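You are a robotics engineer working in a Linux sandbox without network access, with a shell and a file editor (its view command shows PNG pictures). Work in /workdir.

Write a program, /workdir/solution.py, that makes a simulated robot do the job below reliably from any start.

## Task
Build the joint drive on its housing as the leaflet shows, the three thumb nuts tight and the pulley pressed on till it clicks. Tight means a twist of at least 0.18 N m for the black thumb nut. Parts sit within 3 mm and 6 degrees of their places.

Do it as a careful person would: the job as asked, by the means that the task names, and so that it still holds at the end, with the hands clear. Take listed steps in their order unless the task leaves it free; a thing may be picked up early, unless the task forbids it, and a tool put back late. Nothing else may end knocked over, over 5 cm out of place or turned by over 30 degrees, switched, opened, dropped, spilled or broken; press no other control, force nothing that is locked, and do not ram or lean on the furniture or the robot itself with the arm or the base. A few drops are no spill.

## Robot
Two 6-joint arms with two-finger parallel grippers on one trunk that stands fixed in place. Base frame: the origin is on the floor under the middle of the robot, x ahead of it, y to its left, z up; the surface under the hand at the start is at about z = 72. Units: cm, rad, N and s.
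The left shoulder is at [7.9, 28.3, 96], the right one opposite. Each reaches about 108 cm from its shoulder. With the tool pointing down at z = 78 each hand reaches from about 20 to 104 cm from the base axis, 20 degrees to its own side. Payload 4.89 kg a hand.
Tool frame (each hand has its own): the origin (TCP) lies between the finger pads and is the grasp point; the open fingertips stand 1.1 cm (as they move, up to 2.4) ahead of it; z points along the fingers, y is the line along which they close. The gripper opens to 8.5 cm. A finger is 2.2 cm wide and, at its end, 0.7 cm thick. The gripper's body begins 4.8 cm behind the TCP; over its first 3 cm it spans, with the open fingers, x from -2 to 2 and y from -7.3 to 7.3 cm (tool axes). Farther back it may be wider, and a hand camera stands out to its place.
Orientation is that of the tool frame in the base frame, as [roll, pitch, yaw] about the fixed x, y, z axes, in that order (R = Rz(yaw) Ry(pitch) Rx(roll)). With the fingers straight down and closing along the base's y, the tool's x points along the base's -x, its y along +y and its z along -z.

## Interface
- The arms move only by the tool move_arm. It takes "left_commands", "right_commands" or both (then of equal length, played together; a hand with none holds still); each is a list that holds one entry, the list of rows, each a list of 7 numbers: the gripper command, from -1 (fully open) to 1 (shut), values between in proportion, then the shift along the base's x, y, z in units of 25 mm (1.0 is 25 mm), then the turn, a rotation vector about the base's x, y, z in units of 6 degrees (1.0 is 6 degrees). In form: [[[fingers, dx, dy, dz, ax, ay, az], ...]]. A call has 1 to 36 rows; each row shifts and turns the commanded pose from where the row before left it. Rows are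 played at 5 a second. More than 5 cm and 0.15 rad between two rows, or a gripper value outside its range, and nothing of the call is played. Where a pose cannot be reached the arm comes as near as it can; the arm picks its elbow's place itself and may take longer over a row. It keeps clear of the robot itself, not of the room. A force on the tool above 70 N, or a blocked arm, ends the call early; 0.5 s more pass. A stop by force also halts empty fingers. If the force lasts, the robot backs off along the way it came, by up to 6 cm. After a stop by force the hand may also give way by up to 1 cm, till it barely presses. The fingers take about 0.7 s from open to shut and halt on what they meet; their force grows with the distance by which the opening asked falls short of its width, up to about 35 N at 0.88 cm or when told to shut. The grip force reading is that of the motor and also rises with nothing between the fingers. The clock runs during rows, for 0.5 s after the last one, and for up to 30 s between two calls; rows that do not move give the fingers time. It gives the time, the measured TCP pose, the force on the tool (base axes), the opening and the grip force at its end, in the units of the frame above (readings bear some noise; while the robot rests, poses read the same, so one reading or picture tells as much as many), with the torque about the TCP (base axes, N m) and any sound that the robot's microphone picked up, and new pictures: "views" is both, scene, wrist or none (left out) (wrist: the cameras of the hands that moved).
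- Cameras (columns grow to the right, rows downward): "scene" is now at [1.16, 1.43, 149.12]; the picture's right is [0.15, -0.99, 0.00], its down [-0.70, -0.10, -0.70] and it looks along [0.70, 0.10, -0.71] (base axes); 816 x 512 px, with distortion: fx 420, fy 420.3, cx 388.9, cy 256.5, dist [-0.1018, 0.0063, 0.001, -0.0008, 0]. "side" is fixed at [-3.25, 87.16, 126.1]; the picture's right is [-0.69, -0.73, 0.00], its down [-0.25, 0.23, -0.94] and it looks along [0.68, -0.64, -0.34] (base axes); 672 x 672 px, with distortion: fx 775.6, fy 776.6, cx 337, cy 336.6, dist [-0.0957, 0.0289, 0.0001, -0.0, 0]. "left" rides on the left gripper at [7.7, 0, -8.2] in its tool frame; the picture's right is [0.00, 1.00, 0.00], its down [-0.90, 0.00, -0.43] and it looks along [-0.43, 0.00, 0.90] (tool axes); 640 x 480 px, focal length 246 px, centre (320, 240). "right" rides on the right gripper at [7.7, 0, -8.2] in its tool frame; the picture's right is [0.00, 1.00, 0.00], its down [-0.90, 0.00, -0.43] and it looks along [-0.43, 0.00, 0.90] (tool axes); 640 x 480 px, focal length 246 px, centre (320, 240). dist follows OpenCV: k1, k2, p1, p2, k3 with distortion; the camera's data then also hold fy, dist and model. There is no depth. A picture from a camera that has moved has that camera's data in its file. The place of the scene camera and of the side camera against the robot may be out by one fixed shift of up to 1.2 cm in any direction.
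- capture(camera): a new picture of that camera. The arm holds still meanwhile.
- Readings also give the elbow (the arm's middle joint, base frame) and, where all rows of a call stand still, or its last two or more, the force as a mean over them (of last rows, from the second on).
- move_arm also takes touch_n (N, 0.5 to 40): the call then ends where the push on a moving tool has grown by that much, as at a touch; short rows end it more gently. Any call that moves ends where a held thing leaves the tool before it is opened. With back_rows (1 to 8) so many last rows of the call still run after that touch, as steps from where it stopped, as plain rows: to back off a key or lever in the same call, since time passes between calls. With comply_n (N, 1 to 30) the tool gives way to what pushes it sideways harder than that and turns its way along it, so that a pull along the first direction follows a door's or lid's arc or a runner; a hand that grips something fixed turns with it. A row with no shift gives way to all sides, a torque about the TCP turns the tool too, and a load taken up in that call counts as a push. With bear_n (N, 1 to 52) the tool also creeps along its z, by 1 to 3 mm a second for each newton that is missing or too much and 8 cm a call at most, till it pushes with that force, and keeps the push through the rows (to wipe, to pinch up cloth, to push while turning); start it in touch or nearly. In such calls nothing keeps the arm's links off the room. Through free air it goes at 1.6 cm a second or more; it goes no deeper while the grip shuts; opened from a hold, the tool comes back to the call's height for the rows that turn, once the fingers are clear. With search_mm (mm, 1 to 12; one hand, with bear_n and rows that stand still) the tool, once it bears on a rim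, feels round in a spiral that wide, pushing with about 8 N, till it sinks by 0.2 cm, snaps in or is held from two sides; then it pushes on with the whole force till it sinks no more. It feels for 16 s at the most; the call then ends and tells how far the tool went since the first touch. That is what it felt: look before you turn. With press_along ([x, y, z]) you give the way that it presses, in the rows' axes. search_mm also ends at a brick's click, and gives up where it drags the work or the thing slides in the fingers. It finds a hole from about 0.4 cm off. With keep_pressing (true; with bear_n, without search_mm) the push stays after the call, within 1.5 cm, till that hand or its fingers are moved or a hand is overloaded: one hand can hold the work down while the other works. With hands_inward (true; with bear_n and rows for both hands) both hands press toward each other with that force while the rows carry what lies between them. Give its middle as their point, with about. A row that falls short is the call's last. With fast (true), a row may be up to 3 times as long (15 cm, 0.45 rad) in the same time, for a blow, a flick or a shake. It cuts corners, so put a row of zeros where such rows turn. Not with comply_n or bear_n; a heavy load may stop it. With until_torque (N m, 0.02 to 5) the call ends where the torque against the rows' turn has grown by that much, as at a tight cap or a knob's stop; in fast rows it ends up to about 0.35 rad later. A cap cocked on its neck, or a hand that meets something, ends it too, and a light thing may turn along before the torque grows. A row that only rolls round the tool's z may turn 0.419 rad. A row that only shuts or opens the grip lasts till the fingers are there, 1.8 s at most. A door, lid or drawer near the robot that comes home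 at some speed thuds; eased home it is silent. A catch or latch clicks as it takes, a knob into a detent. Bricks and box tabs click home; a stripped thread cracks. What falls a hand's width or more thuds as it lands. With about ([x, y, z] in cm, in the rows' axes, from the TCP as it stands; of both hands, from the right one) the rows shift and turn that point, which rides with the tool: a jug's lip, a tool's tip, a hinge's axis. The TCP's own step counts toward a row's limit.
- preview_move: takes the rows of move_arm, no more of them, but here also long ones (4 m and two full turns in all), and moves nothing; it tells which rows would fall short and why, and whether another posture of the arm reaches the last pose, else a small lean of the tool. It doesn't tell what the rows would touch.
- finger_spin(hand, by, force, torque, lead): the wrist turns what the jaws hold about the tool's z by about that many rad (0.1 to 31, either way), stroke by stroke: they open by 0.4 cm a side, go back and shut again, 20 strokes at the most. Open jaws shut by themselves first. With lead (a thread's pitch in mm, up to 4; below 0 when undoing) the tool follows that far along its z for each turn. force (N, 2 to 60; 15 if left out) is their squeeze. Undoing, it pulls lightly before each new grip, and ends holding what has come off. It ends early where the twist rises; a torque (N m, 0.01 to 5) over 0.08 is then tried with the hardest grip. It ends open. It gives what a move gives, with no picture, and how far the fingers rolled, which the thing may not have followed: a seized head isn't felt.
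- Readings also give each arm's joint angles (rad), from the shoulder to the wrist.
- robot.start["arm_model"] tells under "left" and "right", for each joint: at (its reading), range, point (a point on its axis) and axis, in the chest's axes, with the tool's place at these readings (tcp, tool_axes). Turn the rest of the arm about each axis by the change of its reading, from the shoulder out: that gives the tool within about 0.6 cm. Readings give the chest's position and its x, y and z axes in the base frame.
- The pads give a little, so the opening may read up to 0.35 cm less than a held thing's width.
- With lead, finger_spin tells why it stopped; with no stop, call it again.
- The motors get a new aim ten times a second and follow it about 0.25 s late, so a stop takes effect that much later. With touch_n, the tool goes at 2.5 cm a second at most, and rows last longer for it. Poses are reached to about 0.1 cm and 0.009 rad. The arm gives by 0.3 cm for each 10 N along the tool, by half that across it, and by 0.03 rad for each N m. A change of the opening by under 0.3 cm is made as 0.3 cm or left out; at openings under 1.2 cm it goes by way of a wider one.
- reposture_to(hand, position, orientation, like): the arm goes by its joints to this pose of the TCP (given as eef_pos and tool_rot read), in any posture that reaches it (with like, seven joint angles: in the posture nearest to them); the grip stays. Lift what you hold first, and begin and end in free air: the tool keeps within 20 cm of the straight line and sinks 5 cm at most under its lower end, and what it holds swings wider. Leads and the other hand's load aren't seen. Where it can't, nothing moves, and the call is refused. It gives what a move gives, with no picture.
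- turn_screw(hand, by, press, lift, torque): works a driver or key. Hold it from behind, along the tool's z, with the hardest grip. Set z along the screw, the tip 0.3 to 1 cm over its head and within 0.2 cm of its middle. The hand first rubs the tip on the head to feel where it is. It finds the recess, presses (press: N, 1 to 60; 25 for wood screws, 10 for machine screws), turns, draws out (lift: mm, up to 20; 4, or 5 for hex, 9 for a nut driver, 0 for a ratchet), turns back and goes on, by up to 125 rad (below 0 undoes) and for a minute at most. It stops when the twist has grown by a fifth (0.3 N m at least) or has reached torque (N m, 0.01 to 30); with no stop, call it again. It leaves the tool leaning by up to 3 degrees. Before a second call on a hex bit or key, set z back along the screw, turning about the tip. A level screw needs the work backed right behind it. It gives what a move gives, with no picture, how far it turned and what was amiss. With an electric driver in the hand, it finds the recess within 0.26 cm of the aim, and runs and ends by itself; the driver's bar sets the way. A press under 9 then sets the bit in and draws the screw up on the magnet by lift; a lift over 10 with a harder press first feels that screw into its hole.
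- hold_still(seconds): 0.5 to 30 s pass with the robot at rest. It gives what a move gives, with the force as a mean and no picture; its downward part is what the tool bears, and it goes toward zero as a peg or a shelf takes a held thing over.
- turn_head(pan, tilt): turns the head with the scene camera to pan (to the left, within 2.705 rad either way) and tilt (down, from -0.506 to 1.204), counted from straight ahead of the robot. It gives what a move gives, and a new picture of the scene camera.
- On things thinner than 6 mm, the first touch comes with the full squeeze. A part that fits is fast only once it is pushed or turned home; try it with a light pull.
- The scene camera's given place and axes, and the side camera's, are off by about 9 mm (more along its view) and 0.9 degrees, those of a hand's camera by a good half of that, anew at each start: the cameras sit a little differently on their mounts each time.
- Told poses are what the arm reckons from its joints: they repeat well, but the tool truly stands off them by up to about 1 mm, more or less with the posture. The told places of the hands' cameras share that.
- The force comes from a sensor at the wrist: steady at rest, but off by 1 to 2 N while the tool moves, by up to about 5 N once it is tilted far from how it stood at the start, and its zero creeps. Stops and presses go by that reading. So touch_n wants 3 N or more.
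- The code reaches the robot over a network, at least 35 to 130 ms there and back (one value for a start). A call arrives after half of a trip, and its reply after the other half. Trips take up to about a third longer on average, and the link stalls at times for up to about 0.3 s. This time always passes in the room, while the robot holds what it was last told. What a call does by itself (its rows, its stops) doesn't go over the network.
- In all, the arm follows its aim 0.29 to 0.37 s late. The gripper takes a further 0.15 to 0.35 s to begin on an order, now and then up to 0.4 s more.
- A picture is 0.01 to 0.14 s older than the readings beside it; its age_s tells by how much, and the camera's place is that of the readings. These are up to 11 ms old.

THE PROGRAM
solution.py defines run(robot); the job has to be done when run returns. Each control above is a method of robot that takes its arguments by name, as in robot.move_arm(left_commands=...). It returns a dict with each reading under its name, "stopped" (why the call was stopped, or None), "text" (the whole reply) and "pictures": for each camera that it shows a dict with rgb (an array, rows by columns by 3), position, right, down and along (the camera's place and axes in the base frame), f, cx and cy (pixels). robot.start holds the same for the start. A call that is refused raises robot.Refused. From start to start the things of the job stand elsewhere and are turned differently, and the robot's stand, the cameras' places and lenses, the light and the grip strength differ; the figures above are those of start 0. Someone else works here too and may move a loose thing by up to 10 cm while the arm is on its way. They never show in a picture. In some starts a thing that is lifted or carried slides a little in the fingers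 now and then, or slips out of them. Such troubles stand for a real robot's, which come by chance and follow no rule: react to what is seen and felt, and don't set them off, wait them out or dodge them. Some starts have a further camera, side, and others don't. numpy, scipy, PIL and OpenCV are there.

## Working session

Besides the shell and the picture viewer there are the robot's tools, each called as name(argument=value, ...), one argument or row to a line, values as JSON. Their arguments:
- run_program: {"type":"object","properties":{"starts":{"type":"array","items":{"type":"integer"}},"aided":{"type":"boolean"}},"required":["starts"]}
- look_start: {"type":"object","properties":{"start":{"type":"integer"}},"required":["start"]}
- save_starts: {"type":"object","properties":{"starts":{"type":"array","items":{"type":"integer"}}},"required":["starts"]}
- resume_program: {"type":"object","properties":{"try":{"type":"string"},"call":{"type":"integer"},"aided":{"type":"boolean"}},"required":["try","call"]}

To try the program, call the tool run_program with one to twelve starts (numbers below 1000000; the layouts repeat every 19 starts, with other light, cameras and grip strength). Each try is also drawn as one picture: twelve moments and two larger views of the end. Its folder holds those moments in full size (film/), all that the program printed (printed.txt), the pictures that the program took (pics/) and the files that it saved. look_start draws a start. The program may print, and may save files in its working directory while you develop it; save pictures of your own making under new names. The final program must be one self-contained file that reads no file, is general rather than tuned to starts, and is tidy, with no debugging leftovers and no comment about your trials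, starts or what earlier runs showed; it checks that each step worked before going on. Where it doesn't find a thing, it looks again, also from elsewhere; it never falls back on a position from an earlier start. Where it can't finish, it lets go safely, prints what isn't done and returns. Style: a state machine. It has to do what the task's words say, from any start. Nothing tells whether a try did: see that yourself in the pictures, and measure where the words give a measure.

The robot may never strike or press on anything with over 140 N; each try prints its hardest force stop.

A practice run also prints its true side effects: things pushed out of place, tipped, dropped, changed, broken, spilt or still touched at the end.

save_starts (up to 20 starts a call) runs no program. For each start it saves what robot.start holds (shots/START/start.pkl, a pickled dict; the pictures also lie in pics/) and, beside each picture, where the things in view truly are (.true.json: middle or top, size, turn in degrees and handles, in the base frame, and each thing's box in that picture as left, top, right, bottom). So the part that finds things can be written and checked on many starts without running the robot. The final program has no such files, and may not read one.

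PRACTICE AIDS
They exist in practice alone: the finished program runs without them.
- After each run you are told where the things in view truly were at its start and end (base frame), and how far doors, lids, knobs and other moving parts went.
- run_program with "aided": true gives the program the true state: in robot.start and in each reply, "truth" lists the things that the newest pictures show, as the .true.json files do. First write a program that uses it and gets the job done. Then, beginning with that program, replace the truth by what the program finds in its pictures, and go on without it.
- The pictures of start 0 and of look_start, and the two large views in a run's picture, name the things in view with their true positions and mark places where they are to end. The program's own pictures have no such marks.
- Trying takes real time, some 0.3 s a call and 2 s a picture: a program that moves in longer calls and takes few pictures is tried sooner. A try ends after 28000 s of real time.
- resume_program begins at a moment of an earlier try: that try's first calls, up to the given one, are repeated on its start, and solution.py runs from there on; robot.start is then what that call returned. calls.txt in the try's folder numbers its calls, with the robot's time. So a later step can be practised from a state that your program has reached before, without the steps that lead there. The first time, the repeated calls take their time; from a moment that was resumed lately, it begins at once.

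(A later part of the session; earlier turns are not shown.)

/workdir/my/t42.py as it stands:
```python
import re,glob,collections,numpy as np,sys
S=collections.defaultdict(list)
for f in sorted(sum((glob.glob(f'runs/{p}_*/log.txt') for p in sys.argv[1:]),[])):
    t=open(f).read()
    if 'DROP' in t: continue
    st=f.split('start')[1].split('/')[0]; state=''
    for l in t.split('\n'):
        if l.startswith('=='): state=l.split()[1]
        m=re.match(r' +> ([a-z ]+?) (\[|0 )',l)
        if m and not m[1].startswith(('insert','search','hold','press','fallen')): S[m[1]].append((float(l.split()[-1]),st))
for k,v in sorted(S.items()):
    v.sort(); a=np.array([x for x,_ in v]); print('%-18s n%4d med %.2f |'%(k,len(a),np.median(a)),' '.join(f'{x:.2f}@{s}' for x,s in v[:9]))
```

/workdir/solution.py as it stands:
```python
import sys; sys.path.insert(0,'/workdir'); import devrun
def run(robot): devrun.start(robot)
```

run_program(
  starts=[372,390,371,208,369,373,389,331,398,325],
  aided=true,
)

```text
start 372: the program ran to its end; ended at 917 s after 464 calls; force stops 0; side effects: none; picture: runs/041_start372/film.png
truly, at the start (base frame, cm): drive housing middle [71.5, 16.8, 76.6], turned 0.0 degrees; brass cam middle [85.8, 20.8, 72.5], turned -74.0 degrees; ball bearing middle [83.6, 0.9, 72.5], turned -115.0 degrees; orange lobed disc middle [62.4, 1.0, 73.1], turned 38.0 degrees; steel pin middle [70.3, 29.7, 73.2], turned 136.0 degrees; steel pin middle [58.6, 24.7, 73.2], turned 20.0 degrees; steel pin middle [68.7, 43.2, 73.2], turned 1.0 degrees; steel pin middle [82.6, 42.0, 73.2], turned 97.0 degrees; steel pin middle [53.5, 28.7, 73.2], turned -118.0 degrees; steel pin middle [60.3, 12.6, 73.2], turned -86.0 degrees;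 steel pin middle [80.7, 8.0, 73.2], turned 96.0 degrees; blue output flange middle [60.4, -27.8, 74.1], turned 169.0 degrees; white cover middle [80.0, 31.6, 72.9], turned -65.0 degrees; black thumb nut middle [82.0, 12.6, 73.0], turned -120.0 degrees; black thumb nut middle [83.0, -5.3, 73.0], turned -171.0 degrees; black thumb nut middle [76.4, -4.5, 73.0], turned -16.0 degrees
truly, at the end (base frame, cm): drive housing middle [71.5, 17.3, 76.6], turned -4.0 degrees; brass cam middle [71.8, 16.5, 78.0], turned -2.0 degrees; ball bearing middle [71.8, 16.5, 78.0], turned -119.0 degrees; orange lobed disc middle [71.8, 16.5, 78.6], turned 56.0 degrees; steel pin middle [70.3, 12.8, 77.9], turned 131.0 degrees; steel pin middle [73.7, 13.3, 77.9], turned 1.0 degrees; steel pin middle [68.0, 18.6, 77.9], turned -22.0 degrees; steel pin middle [74.2, 19.5, 77.9], turned 90.0 degrees; steel pin middle [67.7, 15.1, 77.9], turned -83.0 degrees; steel pin middle [75.5, 16.2, 77.9], turned -128.0 degrees; steel pin middle [70.9, 20.5, 77.9], turned 171.0 degrees; blue output flange middle [71.5, 16.6, 80.6], turned 175.0 degrees; white cover middle [72.7, 15.8, 80.6], turned -125.0 degrees; black thumb nut middle [66.3, 14.1, 81.4], turned -117.0 degrees; black thumb nut middle [71.9, 22.2, 81.4], turned 155.0 degrees; black thumb nut middle [76.2, 13.3, 81.4], turned -32.0 degrees
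t 917.0 real 3122 calls 464 | setback: the nut has slid in the fingers | setback: something near the nut has moved | nut tightened to 0.30 N m | nut tightened to 0.34 N m | nut tightened to 0.36 N m | the joint drive is built

start 390: the program ran to its end; ended at 931 s after 483 calls; force stops 0; side effects: none; picture: runs/041_start390/film.png
truly, at the start (base frame, cm): drive housing middle [64.9, -6.1, 76.6], turned 31.0 degrees; brass cam middle [90.6, -22.2, 72.5], turned -102.0 degrees; ball bearing middle [97.1, -46.2, 72.5], turned -49.0 degrees; orange lobed disc middle [98.5, -31.7, 73.1], turned 170.0 degrees; steel pin middle [75.7, 1.0, 73.2], turned 110.0 degrees; steel pin middle [86.2, -5.8, 73.2], turned -63.0 degrees; steel pin middle [95.3, -7.1, 73.2], turned -75.0 degrees; steel pin middle [85.9, 4.4, 73.2], turned 58.0 degrees; steel pin middle [68.8, -16.8, 73.2], turned -27.0 degrees; steel pin middle [77.0, -7.8, 73.2], turned -160.0 degrees; steel pin middle [73.1, 22.5, 73.2], turned -133.0 degrees; blue output flange middle [68.7, -36.4, 74.1], turned -20.0 degrees; white cover middle [88.0, 19.6, 72.9], turned -163.0 degrees; black thumb nut middle [81.7, -23.3, 73.0], turned -112.0 degrees; black thumb nut middle [82.3, -18.4, 73.0], turned 164.0 degrees; black thumb nut middle [91.1, -15.1, 73.0], turned 125.0 degrees
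truly, at the end (base frame, cm): drive housing middle [64.3, -6.1, 76.6], turned 25.0 degrees; brass cam middle [64.9, -6.7, 78.0], turned 26.0 degrees; ball bearing middle [64.9, -6.7, 78.0], turned -22.0 degrees; orange lobed disc middle [64.9, -6.7, 78.6], turned -154.0 degrees; steel pin middle [65.6, -2.9, 77.9], turned 96.0 degrees; steel pin middle [68.2, -8.6, 77.9], turned -28.0 degrees; steel pin middle [62.2, -3.6, 77.9], turned 12.0 degrees; steel pin middle [62.1, -9.9, 77.9], turned -44.0 degrees; steel pin middle [65.5, -10.7, 77.9], turned 0.0 degrees; steel pin middle [60.7, -6.7, 77.9], turned -166.0 degrees; steel pin middle [68.3, -5.1, 77.9], turned -145.0 degrees; blue output flange middle [64.7, -6.8, 80.6], turned -34.0 degrees; white cover middle [63.8, -7.9, 80.6], turned 145.0 degrees; black thumb nut middle [61.4, -11.5, 81.4], turned -135.0 degrees; black thumb nut middle [62.3, -1.6, 81.4], turned 102.0 degrees; black thumb nut middle [70.3, -7.4, 81.4], turned 89.0 degrees
t 930.6 real 2982 calls 483 | nut tightened to 0.33 N m | nut tightened to 0.34 N m | nut tightened to 0.45 N m | the joint drive is built

start 371: the program ran to its end; ended at 947 s after 492 calls; force stops 0; side effects: none; picture: runs/041_start371/film.png
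truly, at the start (base frame, cm): drive housing middle [64.9, -6.1, 76.6], turned 31.0 degrees; brass cam middle [90.6, -22.2, 72.5], turned -102.0 degrees; ball bearing middle [97.1, -46.2, 72.5], turned -49.0 degrees; orange lobed disc middle [98.5, -31.7, 73.1], turned 170.0 degrees; steel pin middle [75.7, 1.0, 73.2], turned 110.0 degrees; steel pin middle [86.2, -5.8, 73.2], turned -63.0 degrees; steel pin middle [95.3, -7.1, 73.2], turned -75.0 degrees; steel pin middle [85.9, 4.4, 73.2], turned 58.0 degrees; steel pin middle [68.8, -16.8, 73.2], turned -27.0 degrees; steel pin middle [77.0, -7.8, 73.2], turned -160.0 degrees; steel pin middle [73.1, 22.5, 73.2], turned -133.0 degrees; blue output flange middle [68.7, -36.4, 74.1], turned -20.0 degrees; white cover middle [88.0, 19.6, 72.9], turned -163.0 degrees; black thumb nut middle [81.7, -23.3, 73.0], turned -112.0 degrees; black thumb nut middle [82.3, -18.4, 73.0], turned 164.0 degrees; black thumb nut middle [91.1, -15.1, 73.0], turned 125.0 degrees
truly, at the end (base frame, cm): drive housing middle [65.0, -5.9, 76.6], turned 27.0 degrees; brass cam middle [65.7, -6.4, 78.0], turned 24.0 degrees; ball bearing middle [65.7, -6.4, 78.0], turned -20.0 degrees; orange lobed disc middle [65.6, -6.4, 78.6], turned -153.0 degrees; steel pin middle [66.2, -2.7, 77.9], turned 94.0 degrees; steel pin middle [69.0, -8.2, 77.9], turned -25.0 degrees; steel pin middle [62.8, -3.5, 77.9], turned 14.0 degrees; steel pin middle [63.0, -9.8, 77.9], turned -42.0 degrees; steel pin middle [66.4, -10.4, 77.9], turned 2.0 degrees; steel pin middle [61.4, -6.7, 77.9], turned -162.0 degrees; steel pin middle [68.9, -4.8, 77.9], turned -145.0 degrees; blue output flange middle [65.4, -6.6, 80.6], turned 27.0 degrees; white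 cover middle [64.7, -7.8, 80.6], turned 147.0 degrees; black thumb nut middle [71.1, -6.9, 81.4], turned -144.0 degrees; black thumb nut middle [62.3, -11.4, 81.4], turned 91.0 degrees; black thumb nut middle [62.8, -1.5, 81.4], turned 97.0 degrees
t 947.3 real 3067 calls 492 | setback: the nut has slid in the fingers | nut tightened to 0.40 N m | nut tightened to 0.40 N m | nut tightened to 0.33 N m | the joint drive is built

start 208: the program ran to its end; ended at 970 s after 480 calls; force stops 0; side effects: none; picture: runs/041_start208/film.png
truly, at the start (base frame, cm): drive housing middle [79.9, 5.0, 76.6], turned -90.0 degrees; brass cam middle [63.5, 8.8, 72.5], turned 162.0 degrees; ball bearing middle [95.7, -9.3, 72.5], turned 53.0 degrees; orange lobed disc middle [81.3, -9.4, 73.1], turned 40.0 degrees; steel pin middle [77.7, 21.5, 73.2], turned -61.0 degrees; steel pin middle [63.2, 17.1, 73.2], turned -34.0 degrees; steel pin middle [79.7, 13.6, 73.2], turned -104.0 degrees; steel pin middle [70.7, 35.4, 73.2], turned -164.0 degrees; steel pin middle [69.3, 10.9, 73.2], turned -156.0 degrees; steel pin middle [90.2, 2.0, 73.2], turned 87.0 degrees; steel pin middle [62.5, 2.4, 73.2], turned -17.0 degrees; blue output flange middle [85.8, -21.3, 74.1], turned -74.0 degrees; white cover middle [87.8, 27.6, 72.9], turned 44.0 degrees; black thumb nut middle [76.3, -25.5, 73.0], turned -123.0 degrees; black thumb nut middle [60.1, -11.6, 73.0], turned 73.0 degrees; black thumb nut middle [94.8, -25.3, 73.0], turned -96.0 degrees
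truly, at the end (base frame, cm): drive housing middle [80.7, 4.4, 76.6], turned -101.0 degrees; brass cam middle [79.9, 4.3, 78.0], turned -101.0 degrees; ball bearing middle [80.0, 4.3, 78.0], turned 54.0 degrees; orange lobed disc middle [80.0, 4.3, 78.6], turned 19.0 degrees; steel pin middle [82.6, 1.5, 77.9], turned -84.0 degrees; steel pin middle [76.4, 2.7, 77.9], turned -94.0 degrees; steel pin middle [76.4, 6.2, 77.9], turned 158.0 degrees; steel pin middle [82.4, 7.8, 77.9], turned 173.0 degrees; steel pin middle [79.2, 0.7, 77.9], turned -153.0 degrees; steel pin middle [84.0, 4.7, 77.9], turned 63.0 degrees; steel pin middle [79.0, 8.4, 77.9], turned -49.0 degrees; blue output flange middle [80.0, 4.6, 80.6], turned -41.0 degrees; white cover middle [79.5, 5.9, 80.6], turned 19.0 degrees; black thumb nut middle [76.2, 0.3, 81.4], turned -145.0 degrees; black thumb nut middle [85.6, 3.5, 81.4], turned 52.0 degrees; black thumb nut middle [78.1, 10.0, 81.4], turned -127.0 degrees
t 969.6 real 2857 calls 480 | nut tightened to 0.34 N m | nut tightened to 0.36 N m | nut tightened to 0.34 N m | the joint drive is built

start 369: the program ran to its end; ended at 939 s after 438 calls; force stops 0; side effects: none; picture: runs/041_start369/film.png
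truly, at the start (base frame, cm): drive housing middle [94.1, 7.2, 76.6], turned -94.0 degrees; brass cam middle [76.4, -37.1, 72.5], turned 65.0 degrees; ball bearing middle [80.8, 7.2, 72.5], turned 51.0 degrees; orange lobed disc middle [89.6, -12.5, 73.1], turned -88.0 degrees; steel pin middle [81.8, 30.4, 73.2], turned -76.0 degrees; steel pin middle [94.0, 31.7, 73.2], turned 46.0 degrees; steel pin middle [78.3, 14.0, 73.2], turned 42.0 degrees; steel pin middle [84.8, 19.0, 73.2], turned -19.0 degrees; steel pin middle [94.9, 21.0, 73.2], turned -78.0 degrees; steel pin middle [74.5, 17.5, 73.2], turned 149.0 degrees; steel pin middle [89.7, 17.4, 73.2], turned 37.0 degrees; blue output flange middle [96.2, -24.0, 74.1], turned -42.0 degrees; white cover middle [69.1, 8.0, 72.9], turned 111.0 degrees; black thumb nut middle [75.2, -2.5, 73.0], turned 80.0 degrees; black thumb nut middle [84.3, 14.1, 73.0], turned 148.0 degrees; black thumb nut middle [88.1, -3.5, 73.0], turned 96.0 degrees
truly, at the end (base frame, cm): drive housing middle [73.4, -15.5, 76.6], turned -116.0 degrees; brass cam middle [72.6, -15.4, 78.0], turned -117.0 degrees; ball bearing middle [72.6, -15.4, 78.0], turned 34.0 degrees; orange lobed disc middle [72.6, -15.4, 78.6], turned -116.0 degrees; steel pin middle [71.0, -18.7, 77.9], turned -102.0 degrees; steel pin middle [72.7, -11.1, 77.9], turned -30.0 degrees; steel pin middle [69.6, -12.6, 77.9], turned 23.0 degrees; steel pin middle [74.4, -18.7, 77.9], turned 72.0 degrees; steel pin middle [76.6, -16.1, 77.9], turned -129.0 degrees; steel pin middle [75.8, -12.6, 77.9], turned 134.0 degrees; steel pin middle [68.8, -16.0, 77.9], turned -38.0 degrees; blue output flange middle [72.7, -15.1, 80.6], turned -56.0 degrees; white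 cover middle [71.6, -15.9, 80.6], turned 124.0 degrees; black thumb nut middle [77.8, -17.6, 81.4], turned 36.0 degrees; black thumb nut middle [68.0, -18.3, 81.4], turned 90.0 degrees; black thumb nut middle [72.3, -9.4, 81.4], turned 59.0 degrees
t 938.9 real 3090 calls 438 | setback: something near the disc has moved | nut tightened to 0.35 N m | nut tightened to 0.34 N m | nut tightened to 0.35 N m | the joint drive is built

start 373: the program ran to its end; ended at 811 s after 410 calls; force stops 0; side effects: none; picture: runs/041_start373/film.png
truly, at the start (base frame, cm): drive housing middle [82.3, 5.3, 76.6], turned -167.0 degrees; brass cam middle [66.6, 4.1, 72.5], turned 13.0 degrees; ball bearing middle [67.1, -14.3, 72.5], turned 24.0 degrees; orange lobed disc middle [91.9, -19.0, 73.1], turned -159.0 degrees; steel pin middle [70.7, 36.4, 73.2], turned 49.0 degrees; steel pin middle [61.3, 18.4, 73.2], turned -93.0 degrees; steel pin middle [80.6, 16.0, 73.2], turned -23.0 degrees; steel pin middle [81.7, -9.5, 73.2], turned -4.0 degrees; steel pin middle [64.0, 21.9, 73.2], turned -128.0 degrees; steel pin middle [72.7, 15.1, 73.2], turned -76.0 degrees; steel pin middle [71.0, 5.0, 73.2], turned -170.0 degrees; blue output flange middle [81.8, -18.7, 74.1], turned -169.0 degrees; white cover middle [85.7, 31.4, 72.9], turned -109.0 degrees; black thumb nut middle [64.6, -6.0, 73.0], turned -17.0 degrees; black thumb nut middle [90.2, -10.8, 73.0], turned 124.0 degrees; black thumb nut middle [59.4, -11.5, 73.0], turned -110.0 degrees
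truly, at the end (base frame, cm): drive housing middle [82.7, 5.4, 76.6], turned -172.0 degrees; brass cam middle [82.3, 6.1, 78.0], turned -173.0 degrees; ball bearing middle [82.3, 6.1, 78.0], turned 22.0 degrees; orange lobed disc middle [82.3, 6.1, 78.6], turned -173.0 degrees; steel pin middle [82.9, 10.1, 77.9], turned 27.0 degrees; steel pin middle [85.9, 8.4, 77.9], turned -31.0 degrees; steel pin middle [80.5, 2.7, 77.9], turned -9.0 degrees; steel pin middle [84.0, 2.4, 77.9], turned -72.0 degrees; steel pin middle [78.6, 5.6, 77.9], turned -147.0 degrees; steel pin middle [86.4, 4.9, 77.9], turned -78.0 degrees; steel pin middle [79.7, 8.9, 77.9], turned -121.0 degrees; blue output flange middle [82.6, 6.1, 80.6], turned -173.0 degrees; white cover middle [82.8, 4.7, 80.6], turned -172.0 degrees; black thumb nut middle [77.3, 8.3, 81.4], turned -38.0 degrees; black thumb nut middle [83.4, 0.5, 81.4], turned 92.0 degrees; black thumb nut middle [87.1, 9.7, 81.4], turned -117.0 degrees
t 811.0 real 2998 calls 410 | nut tightened to 0.34 N m | nut tightened to 0.46 N m | nut tightened to 0.32 N m | the joint drive is built

start 389: the program ran to its end; ended at 1044 s after 515 calls; force stops 0; side effects: none; picture: runs/041_start389/film.png
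truly, at the start (base frame, cm): drive housing middle [76.1, 7.8, 76.6], turned -46.0 degrees; brass cam middle [68.8, -5.6, 72.5], turned -166.0 degrees; ball bearing middle [82.6, -23.6, 72.5], turned 144.0 degrees; orange lobed disc middle [93.9, -5.4, 73.1], turned -128.0 degrees; steel pin middle [72.9, 21.0, 73.2], turned 56.0 degrees; steel pin middle [59.8, 5.3, 73.2], turned 62.0 degrees; steel pin middle [62.1, 12.8, 73.2], turned 57.0 degrees; steel pin middle [59.4, 21.6, 73.2], turned 120.0 degrees; steel pin middle [64.6, 6.1, 73.2], turned 157.0 degrees; steel pin middle [88.2, 11.5, 73.2], turned -20.0 degrees; steel pin middle [98.0, 4.6, 73.2], turned 81.0 degrees; blue output flange middle [77.4, -14.9, 74.1], turned -88.0 degrees; white cover middle [87.6, 25.1, 72.9], turned 97.0 degrees; black thumb nut middle [74.1, -24.5, 73.0], turned -63.0 degrees; black thumb nut middle [80.8, -5.2, 73.0], turned -176.0 degrees; black thumb nut middle [63.0, -16.7, 73.0], turned 41.0 degrees
truly, at the end (base frame, cm): drive housing middle [76.1, 7.9, 76.6], turned -55.0 degrees; brass cam middle [75.7, 7.3, 78.0], turned -55.0 degrees; ball bearing middle [75.7, 7.3, 78.0], turned 128.0 degrees; orange lobed disc middle [75.6, 7.3, 78.6], turned -175.0 degrees; steel pin middle [72.0, 9.5, 77.9], turned 42.0 degrees; steel pin middle [71.8, 6.0, 77.9], turned 52.0 degrees; steel pin middle [79.5, 7.3, 77.9], turned 49.0 degrees; steel pin middle [77.8, 4.2, 77.9], turned 155.0 degrees; steel pin middle [74.8, 11.4, 77.9], turned 148.0 degrees; steel pin middle [74.4, 3.7, 77.9], turned -34.0 degrees; steel pin middle [78.2, 10.5, 77.9], turned 61.0 degrees; blue output flange middle [75.5, 7.5, 80.6], turned -56.0 degrees; white cover middle [74.2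, 8.0, 80.6], turned 65.0 degrees; black thumb nut middle [80.2, 10.8, 81.4], turned -77.0 degrees; black thumb nut middle [70.3, 9.9, 81.4], turned 144.0 degrees; black thumb nut middle [76.0, 1.8, 81.4], turned 16.0 degrees
t 1043.8 real 3330 calls 515 | nut tightened to 0.35 N m | nut tightened to 0.31 N m | nut tightened to 0.33 N m | the joint drive is built

start 331: the program ran to its end; ended at 865 s after 429 calls; force stops 0; side effects: none; picture: runs/041_start331/film.png
truly, at the start (base frame, cm): drive housing middle [94.1, 7.2, 76.6], turned -94.0 degrees; brass cam middle [76.4, -37.1, 72.5], turned 65.0 degrees; ball bearing middle [80.8, 7.2, 72.5], turned 51.0 degrees; orange lobed disc middle [89.6, -12.5, 73.1], turned -88.0 degrees; steel pin middle [81.8, 30.4, 73.2], turned -76.0 degrees; steel pin middle [94.0, 31.7, 73.2], turned 46.0 degrees; steel pin middle [78.3, 14.0, 73.2], turned 42.0 degrees; steel pin middle [84.8, 19.0, 73.2], turned -19.0 degrees; steel pin middle [94.9, 21.0, 73.2], turned -78.0 degrees; steel pin middle [74.5, 17.5, 73.2], turned 149.0 degrees; steel pin middle [89.7, 17.4, 73.2], turned 37.0 degrees; blue output flange middle [96.2, -24.0, 74.1], turned -42.0 degrees; white cover middle [69.1, 8.0, 72.9], turned 111.0 degrees; black thumb nut middle [75.2, -2.5, 73.0], turned 80.0 degrees; black thumb nut middle [84.3, 14.1, 73.0], turned 148.0 degrees; black thumb nut middle [88.1, -3.5, 73.0], turned 96.0 degrees
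truly, at the end (base frame, cm): drive housing middle [73.3, -15.3, 76.6], turned -114.0 degrees; brass cam middle [72.5, -15.2, 78.0], turned -115.0 degrees; ball bearing middle [72.5, -15.2, 78.0], turned 34.0 degrees; orange lobed disc middle [72.5, -15.2, 78.6], turned -115.0 degrees; steel pin middle [68.7, -16.0, 77.9], turned 11.0 degrees; steel pin middle [72.5, -11.0, 77.9], turned -33.0 degrees; steel pin middle [69.4, -12.5, 77.9], turned 25.0 degrees; steel pin middle [74.4, -18.5, 77.9], turned -57.0 degrees; steel pin middle [76.5, -15.8, 77.9], turned -116.0 degrees; steel pin middle [75.7, -12.4, 77.9], turned 132.0 degrees; steel pin middle [71.0, -18.6, 77.9], turned 28.0 degrees; blue output flange middle [72.6, -15.0, 80.6], turned -55.0 degrees; white cover middle [71.5, -15.8, 80.6], turned 125.0 degrees; black thumb nut middle [77.8, -17.3, 81.4], turned 41.0 degrees; black thumb nut middle [68.0, -18.3, 81.4], turned 89.0 degrees; black thumb nut middle [72.0, -9.3, 81.4], turned 59.0 degrees
t 865.4 real 2780 calls 429 | nut tightened to 0.34 N m | nut tightened to 0.32 N m | nut tightened to 0.34 N m | the joint drive is built

start 398: the program ran to its end; ended at 933 s after 478 calls; force stops 0; side effects: none; picture: runs/041_start398/film.png
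truly, at the start (base frame, cm): drive housing middle [79.9, 5.0, 76.6], turned -90.0 degrees; brass cam middle [63.5, 8.8, 72.5], turned 162.0 degrees; ball bearing middle [95.7, -9.3, 72.5], turned 53.0 degrees; orange lobed disc middle [81.3, -9.4, 73.1], turned 40.0 degrees; steel pin middle [77.7, 21.5, 73.2], turned -61.0 degrees; steel pin middle [63.2, 17.1, 73.2], turned -34.0 degrees; steel pin middle [79.7, 13.6, 73.2], turned -104.0 degrees; steel pin middle [70.7, 35.4, 73.2], turned -164.0 degrees; steel pin middle [69.3, 10.9, 73.2], turned -156.0 degrees; steel pin middle [90.2, 2.0, 73.2], turned 87.0 degrees; steel pin middle [62.5, 2.4, 73.2], turned -17.0 degrees; blue output flange middle [85.8, -21.3, 74.1], turned -74.0 degrees; white cover middle [87.8, 27.6, 72.9], turned 44.0 degrees; black thumb nut middle [76.3, -25.5, 73.0], turned -123.0 degrees; black thumb nut middle [60.1, -11.6, 73.0], turned 73.0 degrees; black thumb nut middle [94.8, -25.3, 73.0], turned -96.0 degrees
truly, at the end (base frame, cm): drive housing middle [80.0, 5.3, 76.6], turned -95.0 degrees; brass cam middle [79.2, 5.1, 78.0], turned -95.0 degrees; ball bearing middle [79.2, 5.1, 78.0], turned 60.0 degrees; orange lobed disc middle [79.2, 5.1, 78.6], turned 25.0 degrees; steel pin middle [82.1, 2.6, 77.9], turned -76.0 degrees; steel pin middle [75.9, 3.2, 77.9], turned -87.0 degrees; steel pin middle [75.4, 6.6, 77.9], turned 165.0 degrees; steel pin middle [81.3, 8.8, 77.9], turned 177.0 degrees; steel pin middle [78.9, 1.4, 77.9], turned -148.0 degrees; steel pin middle [83.2, 5.9, 77.9], turned 56.0 degrees; steel pin middle [77.8, 9.1, 77.9], turned -43.0 degrees; blue output flange middle [79.2, 5.4, 80.6], turned -35.0 degrees; white cover middle [78.6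, 6.7, 80.6], turned 25.0 degrees; black thumb nut middle [76.8, 10.5, 81.4], turned -126.0 degrees; black thumb nut middle [84.9, 4.8, 81.4], turned 54.0 degrees; black thumb nut middle [75.9, 0.7, 81.4], turned -120.0 degrees
t 932.5 real 2981 calls 478 | nut tightened to 0.39 N m | nut tightened to 0.30 N m | nut tightened to 0.34 N m | the joint drive is built

start 325: the program ran to its end; ended at 958 s after 480 calls; force stops 0; side effects: none; picture: runs/041_start325/film.png
truly, at the start (base frame, cm): drive housing middle [74.6, -10.5, 76.6], turned 94.0 degrees; brass cam middle [68.1, -38.0, 72.5], turned -112.0 degrees; ball bearing middle [64.8, 4.4, 72.5], turned -78.0 degrees; orange lobed disc middle [89.6, 3.6, 73.1], turned -44.0 degrees; steel pin middle [76.5, 7.6, 73.2], turned -86.0 degrees; steel pin middle [76.8, 33.1, 73.2], turned 7.0 degrees; steel pin middle [58.3, -3.0, 73.2], turned 135.0 degrees; steel pin middle [82.1, 8.1, 73.2], turned -136.0 degrees; steel pin middle [71.6, 30.3, 73.2], turned -126.0 degrees; steel pin middle [74.8, 11.1, 73.2], turned 127.0 degrees; steel pin middle [79.9, 3.9, 73.2], turned -27.0 degrees; blue output flange middle [90.1, -30.4, 74.1], turned 60.0 degrees; white cover middle [84.6, 24.9, 72.9], turned 85.0 degrees; black thumb nut middle [69.9, -21.6, 73.0], turned 142.0 degrees; black thumb nut middle [84.6, -21.4, 73.0], turned 118.0 degrees; black thumb nut middle [59.4, -20.4, 73.0], turned -24.0 degrees
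truly, at the end (base frame, cm): drive housing middle [74.7, -10.5, 76.6], turned 93.0 degrees; brass cam middle [75.4, -10.2, 78.0], turned 97.0 degrees; ball bearing middle [75.4, -10.2, 78.0], turned -91.0 degrees; orange lobed disc middle [75.4, -10.2, 78.6], turned -26.0 degrees; steel pin middle [72.1, -8.2, 77.9], turned -67.0 degrees; steel pin middle [77.4, -14.0, 77.9], turned -41.0 degrees; steel pin middle [79.3, -11.1, 77.9], turned 122.0 degrees; steel pin middle [75.2, -6.5, 77.9], turned -162.0 degrees; steel pin middle [71.6, -11.6, 77.9], turned -135.0 degrees; steel pin middle [78.4, -7.9, 77.9], turned -144.0 degrees; steel pin middle [73.9, -14.2, 77.9], turned -40.0 degrees; blue output flange middle [75.4, -10.5, 80.6], turned 94.0 degrees; white cover middle [74.0, -10.7, 80.6], turned 93.0 degrees; black thumb nut middle [78.0, -5.4, 81.4], turned 108.0 degrees; black thumb nut middle [78.5, -15.3, 81.4], turned 90.0 degrees; black thumb nut middle [69.7, -10.8, 81.4], turned -51.0 degrees
t 958.2 real 3042 calls 480 | setback: the cam has slid in the fingers | nut tightened to 0.33 N m | nut tightened to 0.32 N m | nut tightened to 0.30 N m | the joint drive is built
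```

```bash
cd /workdir; cp my/final_032.py solution.py; python3 my/t42.py 041; for s in 372 371 325; do echo == $s; grep -B9 "slid in" runs/041_start$s/log.txt | cut -c1-190; done; cat my/ends.py; python3 my/ends.py 041
```

```text
bearing            n  12 med 0.84 | 0.72@325 0.73@331 0.73@389 0.76@369 0.77@372 0.83@373 0.86@371 0.88@208 0.89@208
calibration        n  20 med 0.17 | 0.13@398 0.14@372 0.14@389 0.14@390 0.15@389 0.15@398 0.16@331 0.16@369 0.16@371
cam                n  10 med 0.79 | 0.54@373 0.55@390 0.61@371 0.69@325 0.79@208 0.79@389 0.85@398 0.86@369 0.86@372
cover              n  27 med 0.81 | 0.23@390 0.71@390 0.76@371 0.76@389 0.77@325 0.78@208 0.78@371 0.78@389 0.78@390
disc               n  26 med 0.79 | 0.61@390 0.62@390 0.66@371 0.66@371 0.66@390 0.69@371 0.69@373 0.70@325 0.71@208
flange             n  26 med 0.78 | 0.64@208 0.71@208 0.71@325 0.71@373 0.72@208 0.73@369 0.74@208 0.74@325 0.74@372
held bearing       n  22 med 1.00 | 0.76@208 0.97@372 0.97@373 0.97@398 0.98@208 0.98@208 0.99@371 0.99@372 1.00@325
held cam           n  22 med 0.72 | 0.32@325 0.43@325 0.63@398 0.64@331 0.64@372 0.65@373 0.66@371 0.70@208 0.70@398
held cover         n  20 med 0.94 | 0.81@325 0.86@371 0.89@373 0.90@369 0.91@373 0.91@390 0.92@325 0.92@389 0.93@389
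held disc          n  24 med 0.93 | 0.77@325 0.79@208 0.79@373 0.80@390 0.82@371 0.82@389 0.89@371 0.89@372 0.91@325
held flange        n  21 med 0.88 | 0.79@331 0.80@389 0.83@371 0.84@390 0.86@398 0.87@208 0.87@208 0.87@331 0.88@369
held housing       n   2 med 0.91 | 0.89@369 0.92@331
held nut           n  66 med 0.90 | 0.75@398 0.76@390 0.79@371 0.79@390 0.80@398 0.82@208 0.82@371 0.82@371 0.83@371
held pin           n 145 med 1.00 | 0.57@371 0.63@369 0.66@371 0.67@390 0.76@389 0.78@372 0.79@208 0.81@369 0.81@371
held pulley        n  22 med 0.86 | 0.73@390 0.80@371 0.82@371 0.83@208 0.83@372 0.84@325 0.86@331 0.86@369 0.86@372
housing            n 431 med 0.90 | 0.32@208 0.61@390 0.65@371 0.67@371 0.67@372 0.68@371 0.69@208 0.69@325 0.69@369
leaning nut        n   8 med 0.18 | 0.13@369 0.15@369 0.16@369 0.17@369 0.19@369 0.19@369 0.21@369 0.22@369
lying nut          n   8 med 0.15 | 0.08@369 0.08@369 0.08@369 0.12@369 0.19@369 0.21@369 0.22@369 0.23@369
lying pin          n  21 med 0.00 | -0.30@390 -0.08@390 0.00@372 0.00@389 0.00@389 0.00@389 0.00@389 0.00@389 0.00@390
nut                n  90 med 0.88 | 0.10@369 0.11@369 0.12@369 0.16@369 0.16@369 0.17@369 0.17@369 0.19@369 0.63@371
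pin                n 126 med 0.89 | 0.00@389 0.00@389 0.15@389 0.18@372 0.20@371 0.20@390 0.21@398 0.22@390 0.26@389
pulley             n  31 med 0.68 | 0.52@371 0.52@371 0.54@208 0.54@371 0.54@371 0.57@372 0.57@372 0.63@208 0.63@390
sits bearing       n  10 med 1.00 | 1.00@208 1.00@325 1.00@331 1.00@369 1.00@371 1.00@372 1.00@373 1.00@389 1.00@390
sits cam           n  10 med 0.77 | 0.52@390 0.55@371 0.57@325 0.69@389 0.76@372 0.77@373 0.79@208 0.83@369 0.88@398
sits cover         n  20 med 0.94 | 0.73@371 0.73@390 0.83@208 0.84@373 0.85@325 0.88@372 0.90@331 0.91@372 0.92@325
sits disc          n  10 med 0.86 | 0.73@371 0.77@208 0.78@390 0.81@389 0.85@373 0.87@325 0.91@331 0.94@372 0.94@398
sits flange        n  10 med 0.92 | 0.66@208 0.83@371 0.83@373 0.88@390 0.91@325 0.93@389 0.93@398 0.94@372 0.96@331
sits nut           n  60 med 0.94 | 0.58@390 0.66@208 0.66@331 0.73@389 0.75@398 0.77@372 0.79@325 0.79@371 0.82@390
sits pin           n  70 med 0.90 | 0.62@390 0.64@371 0.67@369 0.68@371 0.70@372 0.70@389 0.71@390 0.75@373 0.76@331
sits pulley        n  20 med 0.95 | 0.56@371 0.68@390 0.73@325 0.85@208 0.87@369 0.87@389 0.88@372 0.91@373 0.93@390
still cover        n   4 med 0.88 | 0.84@390 0.88@325 0.88@371 0.97@372
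still disc         n  11 med 0.97 | 0.81@373 0.91@390 0.94@208 0.97@325 0.97@371 0.97@398 0.98@325 0.98@372 0.98@398
still flange       n   6 med 0.94 | 0.00@369 0.91@373 0.93@373 0.94@389 0.96@389 0.97@208
still nut          n  66 med 0.95 | 0.00@372 0.80@369 0.85@371 0.85@390 0.86@372 0.86@390 0.87@331 0.88@389 0.88@390
still pin          n  79 med 0.90 | 0.56@390 0.59@371 0.62@325 0.62@369 0.62@371 0.62@371 0.63@390 0.67@325 0.70@371
still pulley       n   8 med 0.90 | 0.80@208 0.82@389 0.84@372 0.89@373 0.90@398 0.91@389 0.92@373 0.94@373
tighten nut        n  30 med 0.91 | 0.53@325 0.64@372 0.67@369 0.67@373 0.68@390 0.69@371 0.73@389 0.81@331 0.83@371
top bearing        n  12 med 1.00 | 0.83@208 0.95@372 0.99@371 1.00@208 1.00@325 1.00@331 1.00@369 1.00@373 1.00@389
top cam            n  11 med 0.78 | 0.53@325 0.71@373 0.73@371 0.74@398 0.75@208 0.78@390 0.84@325 0.84@331 0.87@369
top cover          n  10 med 0.96 | 0.88@398 0.89@369 0.91@371 0.93@325 0.96@372 0.97@208 0.97@373 0.97@389 0.98@331
top disc           n  15 med 0.96 | 0.86@372 0.89@325 0.92@389 0.93@208 0.93@389 0.93@390 0.94@371 0.96@371 0.96@373
top flange         n  11 med 1.00 | 0.86@331 0.91@389 0.94@331 0.95@390 0.97@369 1.00@208 1.00@325 1.00@371 1.00@372
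top housing        n   2 med 0.88 | 0.84@331 0.91@369
top nut            n  35 med 0.96 | 0.90@325 0.91@389 0.91@389 0.92@390 0.93@369 0.94@371 0.94@372 0.94@398 0.95@325
top pin            n  75 med 0.94 | 0.62@208 0.67@325 0.67@369 0.67@369 0.67@371 0.67@372 0.71@369 0.71@369 0.71@371
top pulley         n  12 med 1.00 | 0.89@325 0.95@371 0.97@389 0.97@390 0.99@208 1.00@325 1.00@331 1.00@369 1.00@372
upturned nut       n   8 med 0.12 | 0.10@369 0.11@369 0.11@369 0.12@369 0.13@369 0.13@369 0.14@369 0.15@369
== 372
  #236 t453.3 l n5 {'touch_n': 6} [76.38, -4.53, 75.32] yaw -38.0 F [-0.1, 0.3, 0.0] T 0.01 w 4.16 
  #237 t454.9 l n1  [76.38, -4.53, 75.31] yaw -38.0 F [-0.3, 0.3, -0.1] T 0.01 w 2.4 
    0238_pick_nut.vw tool-eef [-0.02  0.01 -0.02] aim-eef [0.01 0.01 0.04]
    > held nut [0.01 0.   3.23] 0.02 -0.02 3.24 y112.2 0.88
== carry (after call 238) real 988 at 22:01 nut
  #239 t457.6 l n9  [76.24, 13.55, 87.54] yaw -16.9 F [-0.2, 0.6, -0.5] T 0.0 w 2.4 
== align (after call 239) real 993 at 22:01 nut
    0240_align_nut.vw tool-eef [ 0.01  0.01 -0.04] aim-eef [-0.01 -0.03  0.05]
    > held nut [ 0.02 -0.02  3.24] -0.10 -0.01 3.23 y112.5 0.89
PRINT setback: the nut has slid in the fingers
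== 371
  #271 t491.6 r n5 {'touch_n': 6} [82.32, -18.54, 75.26] yaw 51.7 F [0.4, -0.7, -0.7] T 0.01 w 4.25 
  #272 t493.7 r n1  [82.33, -18.54, 75.27] yaw 51.7 F [0.6, -0.8, -0.4] T 0.01 w 2.4 
    0273_pick_nut.vw tool-eef [ 0.01 -0.01 -0.  ] aim-eef [0.02 0.   0.01]
    > held nut [-0.03  0.    3.24] -0.07 -0.01 3.24 y-157.7 0.83
== carry (after call 273) real 776 at 21:58 nut
  #274 t496.8 r n11  [62.42, -1.78, 87.51] yaw 27.6 F [0.8, -0.9, -0.5] T 0.02 w 2.4 
== align (after call 274) real 781 at 21:58 nut
    0275_align_nut.vw tool-eef [ 0.   -0.01 -0.  ] aim-eef [ 0.03 -0.02  0.02]
    > held nut [-0.07 -0.01  3.24] -0.20 -0.00 3.24 y-157.8 0.91
PRINT setback: the nut has slid in the fingers
== 325
  #39 t84.2 r n4 {'touch_n': 6} [68.16, -37.99, 74.62] yaw -72.2 F [-0.2, -0.1, 0.3] T 0.01 w 3.77 
  #40 t85.8 r n1  [68.17, -37.99, 74.65] yaw -72.2 F [0.0, -0.1, 0.4] T 0.0 w 1.96 
    0041_pick_cam.vw tool-eef [ 0.02  0.02 -0.02] aim-eef [-0.04 -0.01  0.01]
    > held cam [-0.02 -0.    2.58] -0.05 -0.09 2.58 y177.8 0.43
== carry (after call 41) real 110 at 21:49 cam
  #42 t91.6 r n25  [75.38, -10.27, 84.65] yaw 93.8 F [0.3, 0.1, -0.5] T 0.0 w 1.96 
== align (after call 42) real 118 at 21:49 cam
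    0043_align_cam.vw tool-eef [ 0.01  0.   -0.01] aim-eef [-0.01  0.04  0.03]
    > held cam [-0.02 -0.    2.58] -0.03 0.02 2.58 y-164.7 0.32
PRINT setback: the cam has slid in the fingers
import sys,glob,numpy as np,cv2
from PIL import Image
ims=[]
for d in sorted(glob.glob(f'runs/{sys.argv[1]}_start*')):
    f=sorted(glob.glob(d+'/pics/*.png')+glob.glob(d+'/pics/*.jpg'))[-1]; im=np.array(Image.open(f).convert('RGB')).astype(float)
    red=(im[...,0]>1.9*im[...,1])&(im[...,0]>1.9*im[...,2])&(im[...,0]>60); red=cv2.blur(red.astype(np.float32),(25,25)); y,x=np.unravel_index(red.argmax(),red.shape)
    M=np.array([[1.35,0,160-1.35*x],[0,1.35,160-1.35*y]]); c=cv2.warpAffine(im,M,(320,320),flags=cv2.INTER_CUBIC); c=(255*(np.clip(c,0,255)/255)**.75).astype(np.uint8)
    cv2.putText(c,d.split('start')[1],(3,16),0,.55,(0,0,255),2); ims.append(c)
while len(ims)%4: ims.append(ims[0]*0)
Image.fromarray(np.vstack([np.hstack(ims[i:i+4]) for i in range(0,len(ims),4)])).save(f'my/ends_{sys.argv[1]}.png')
```

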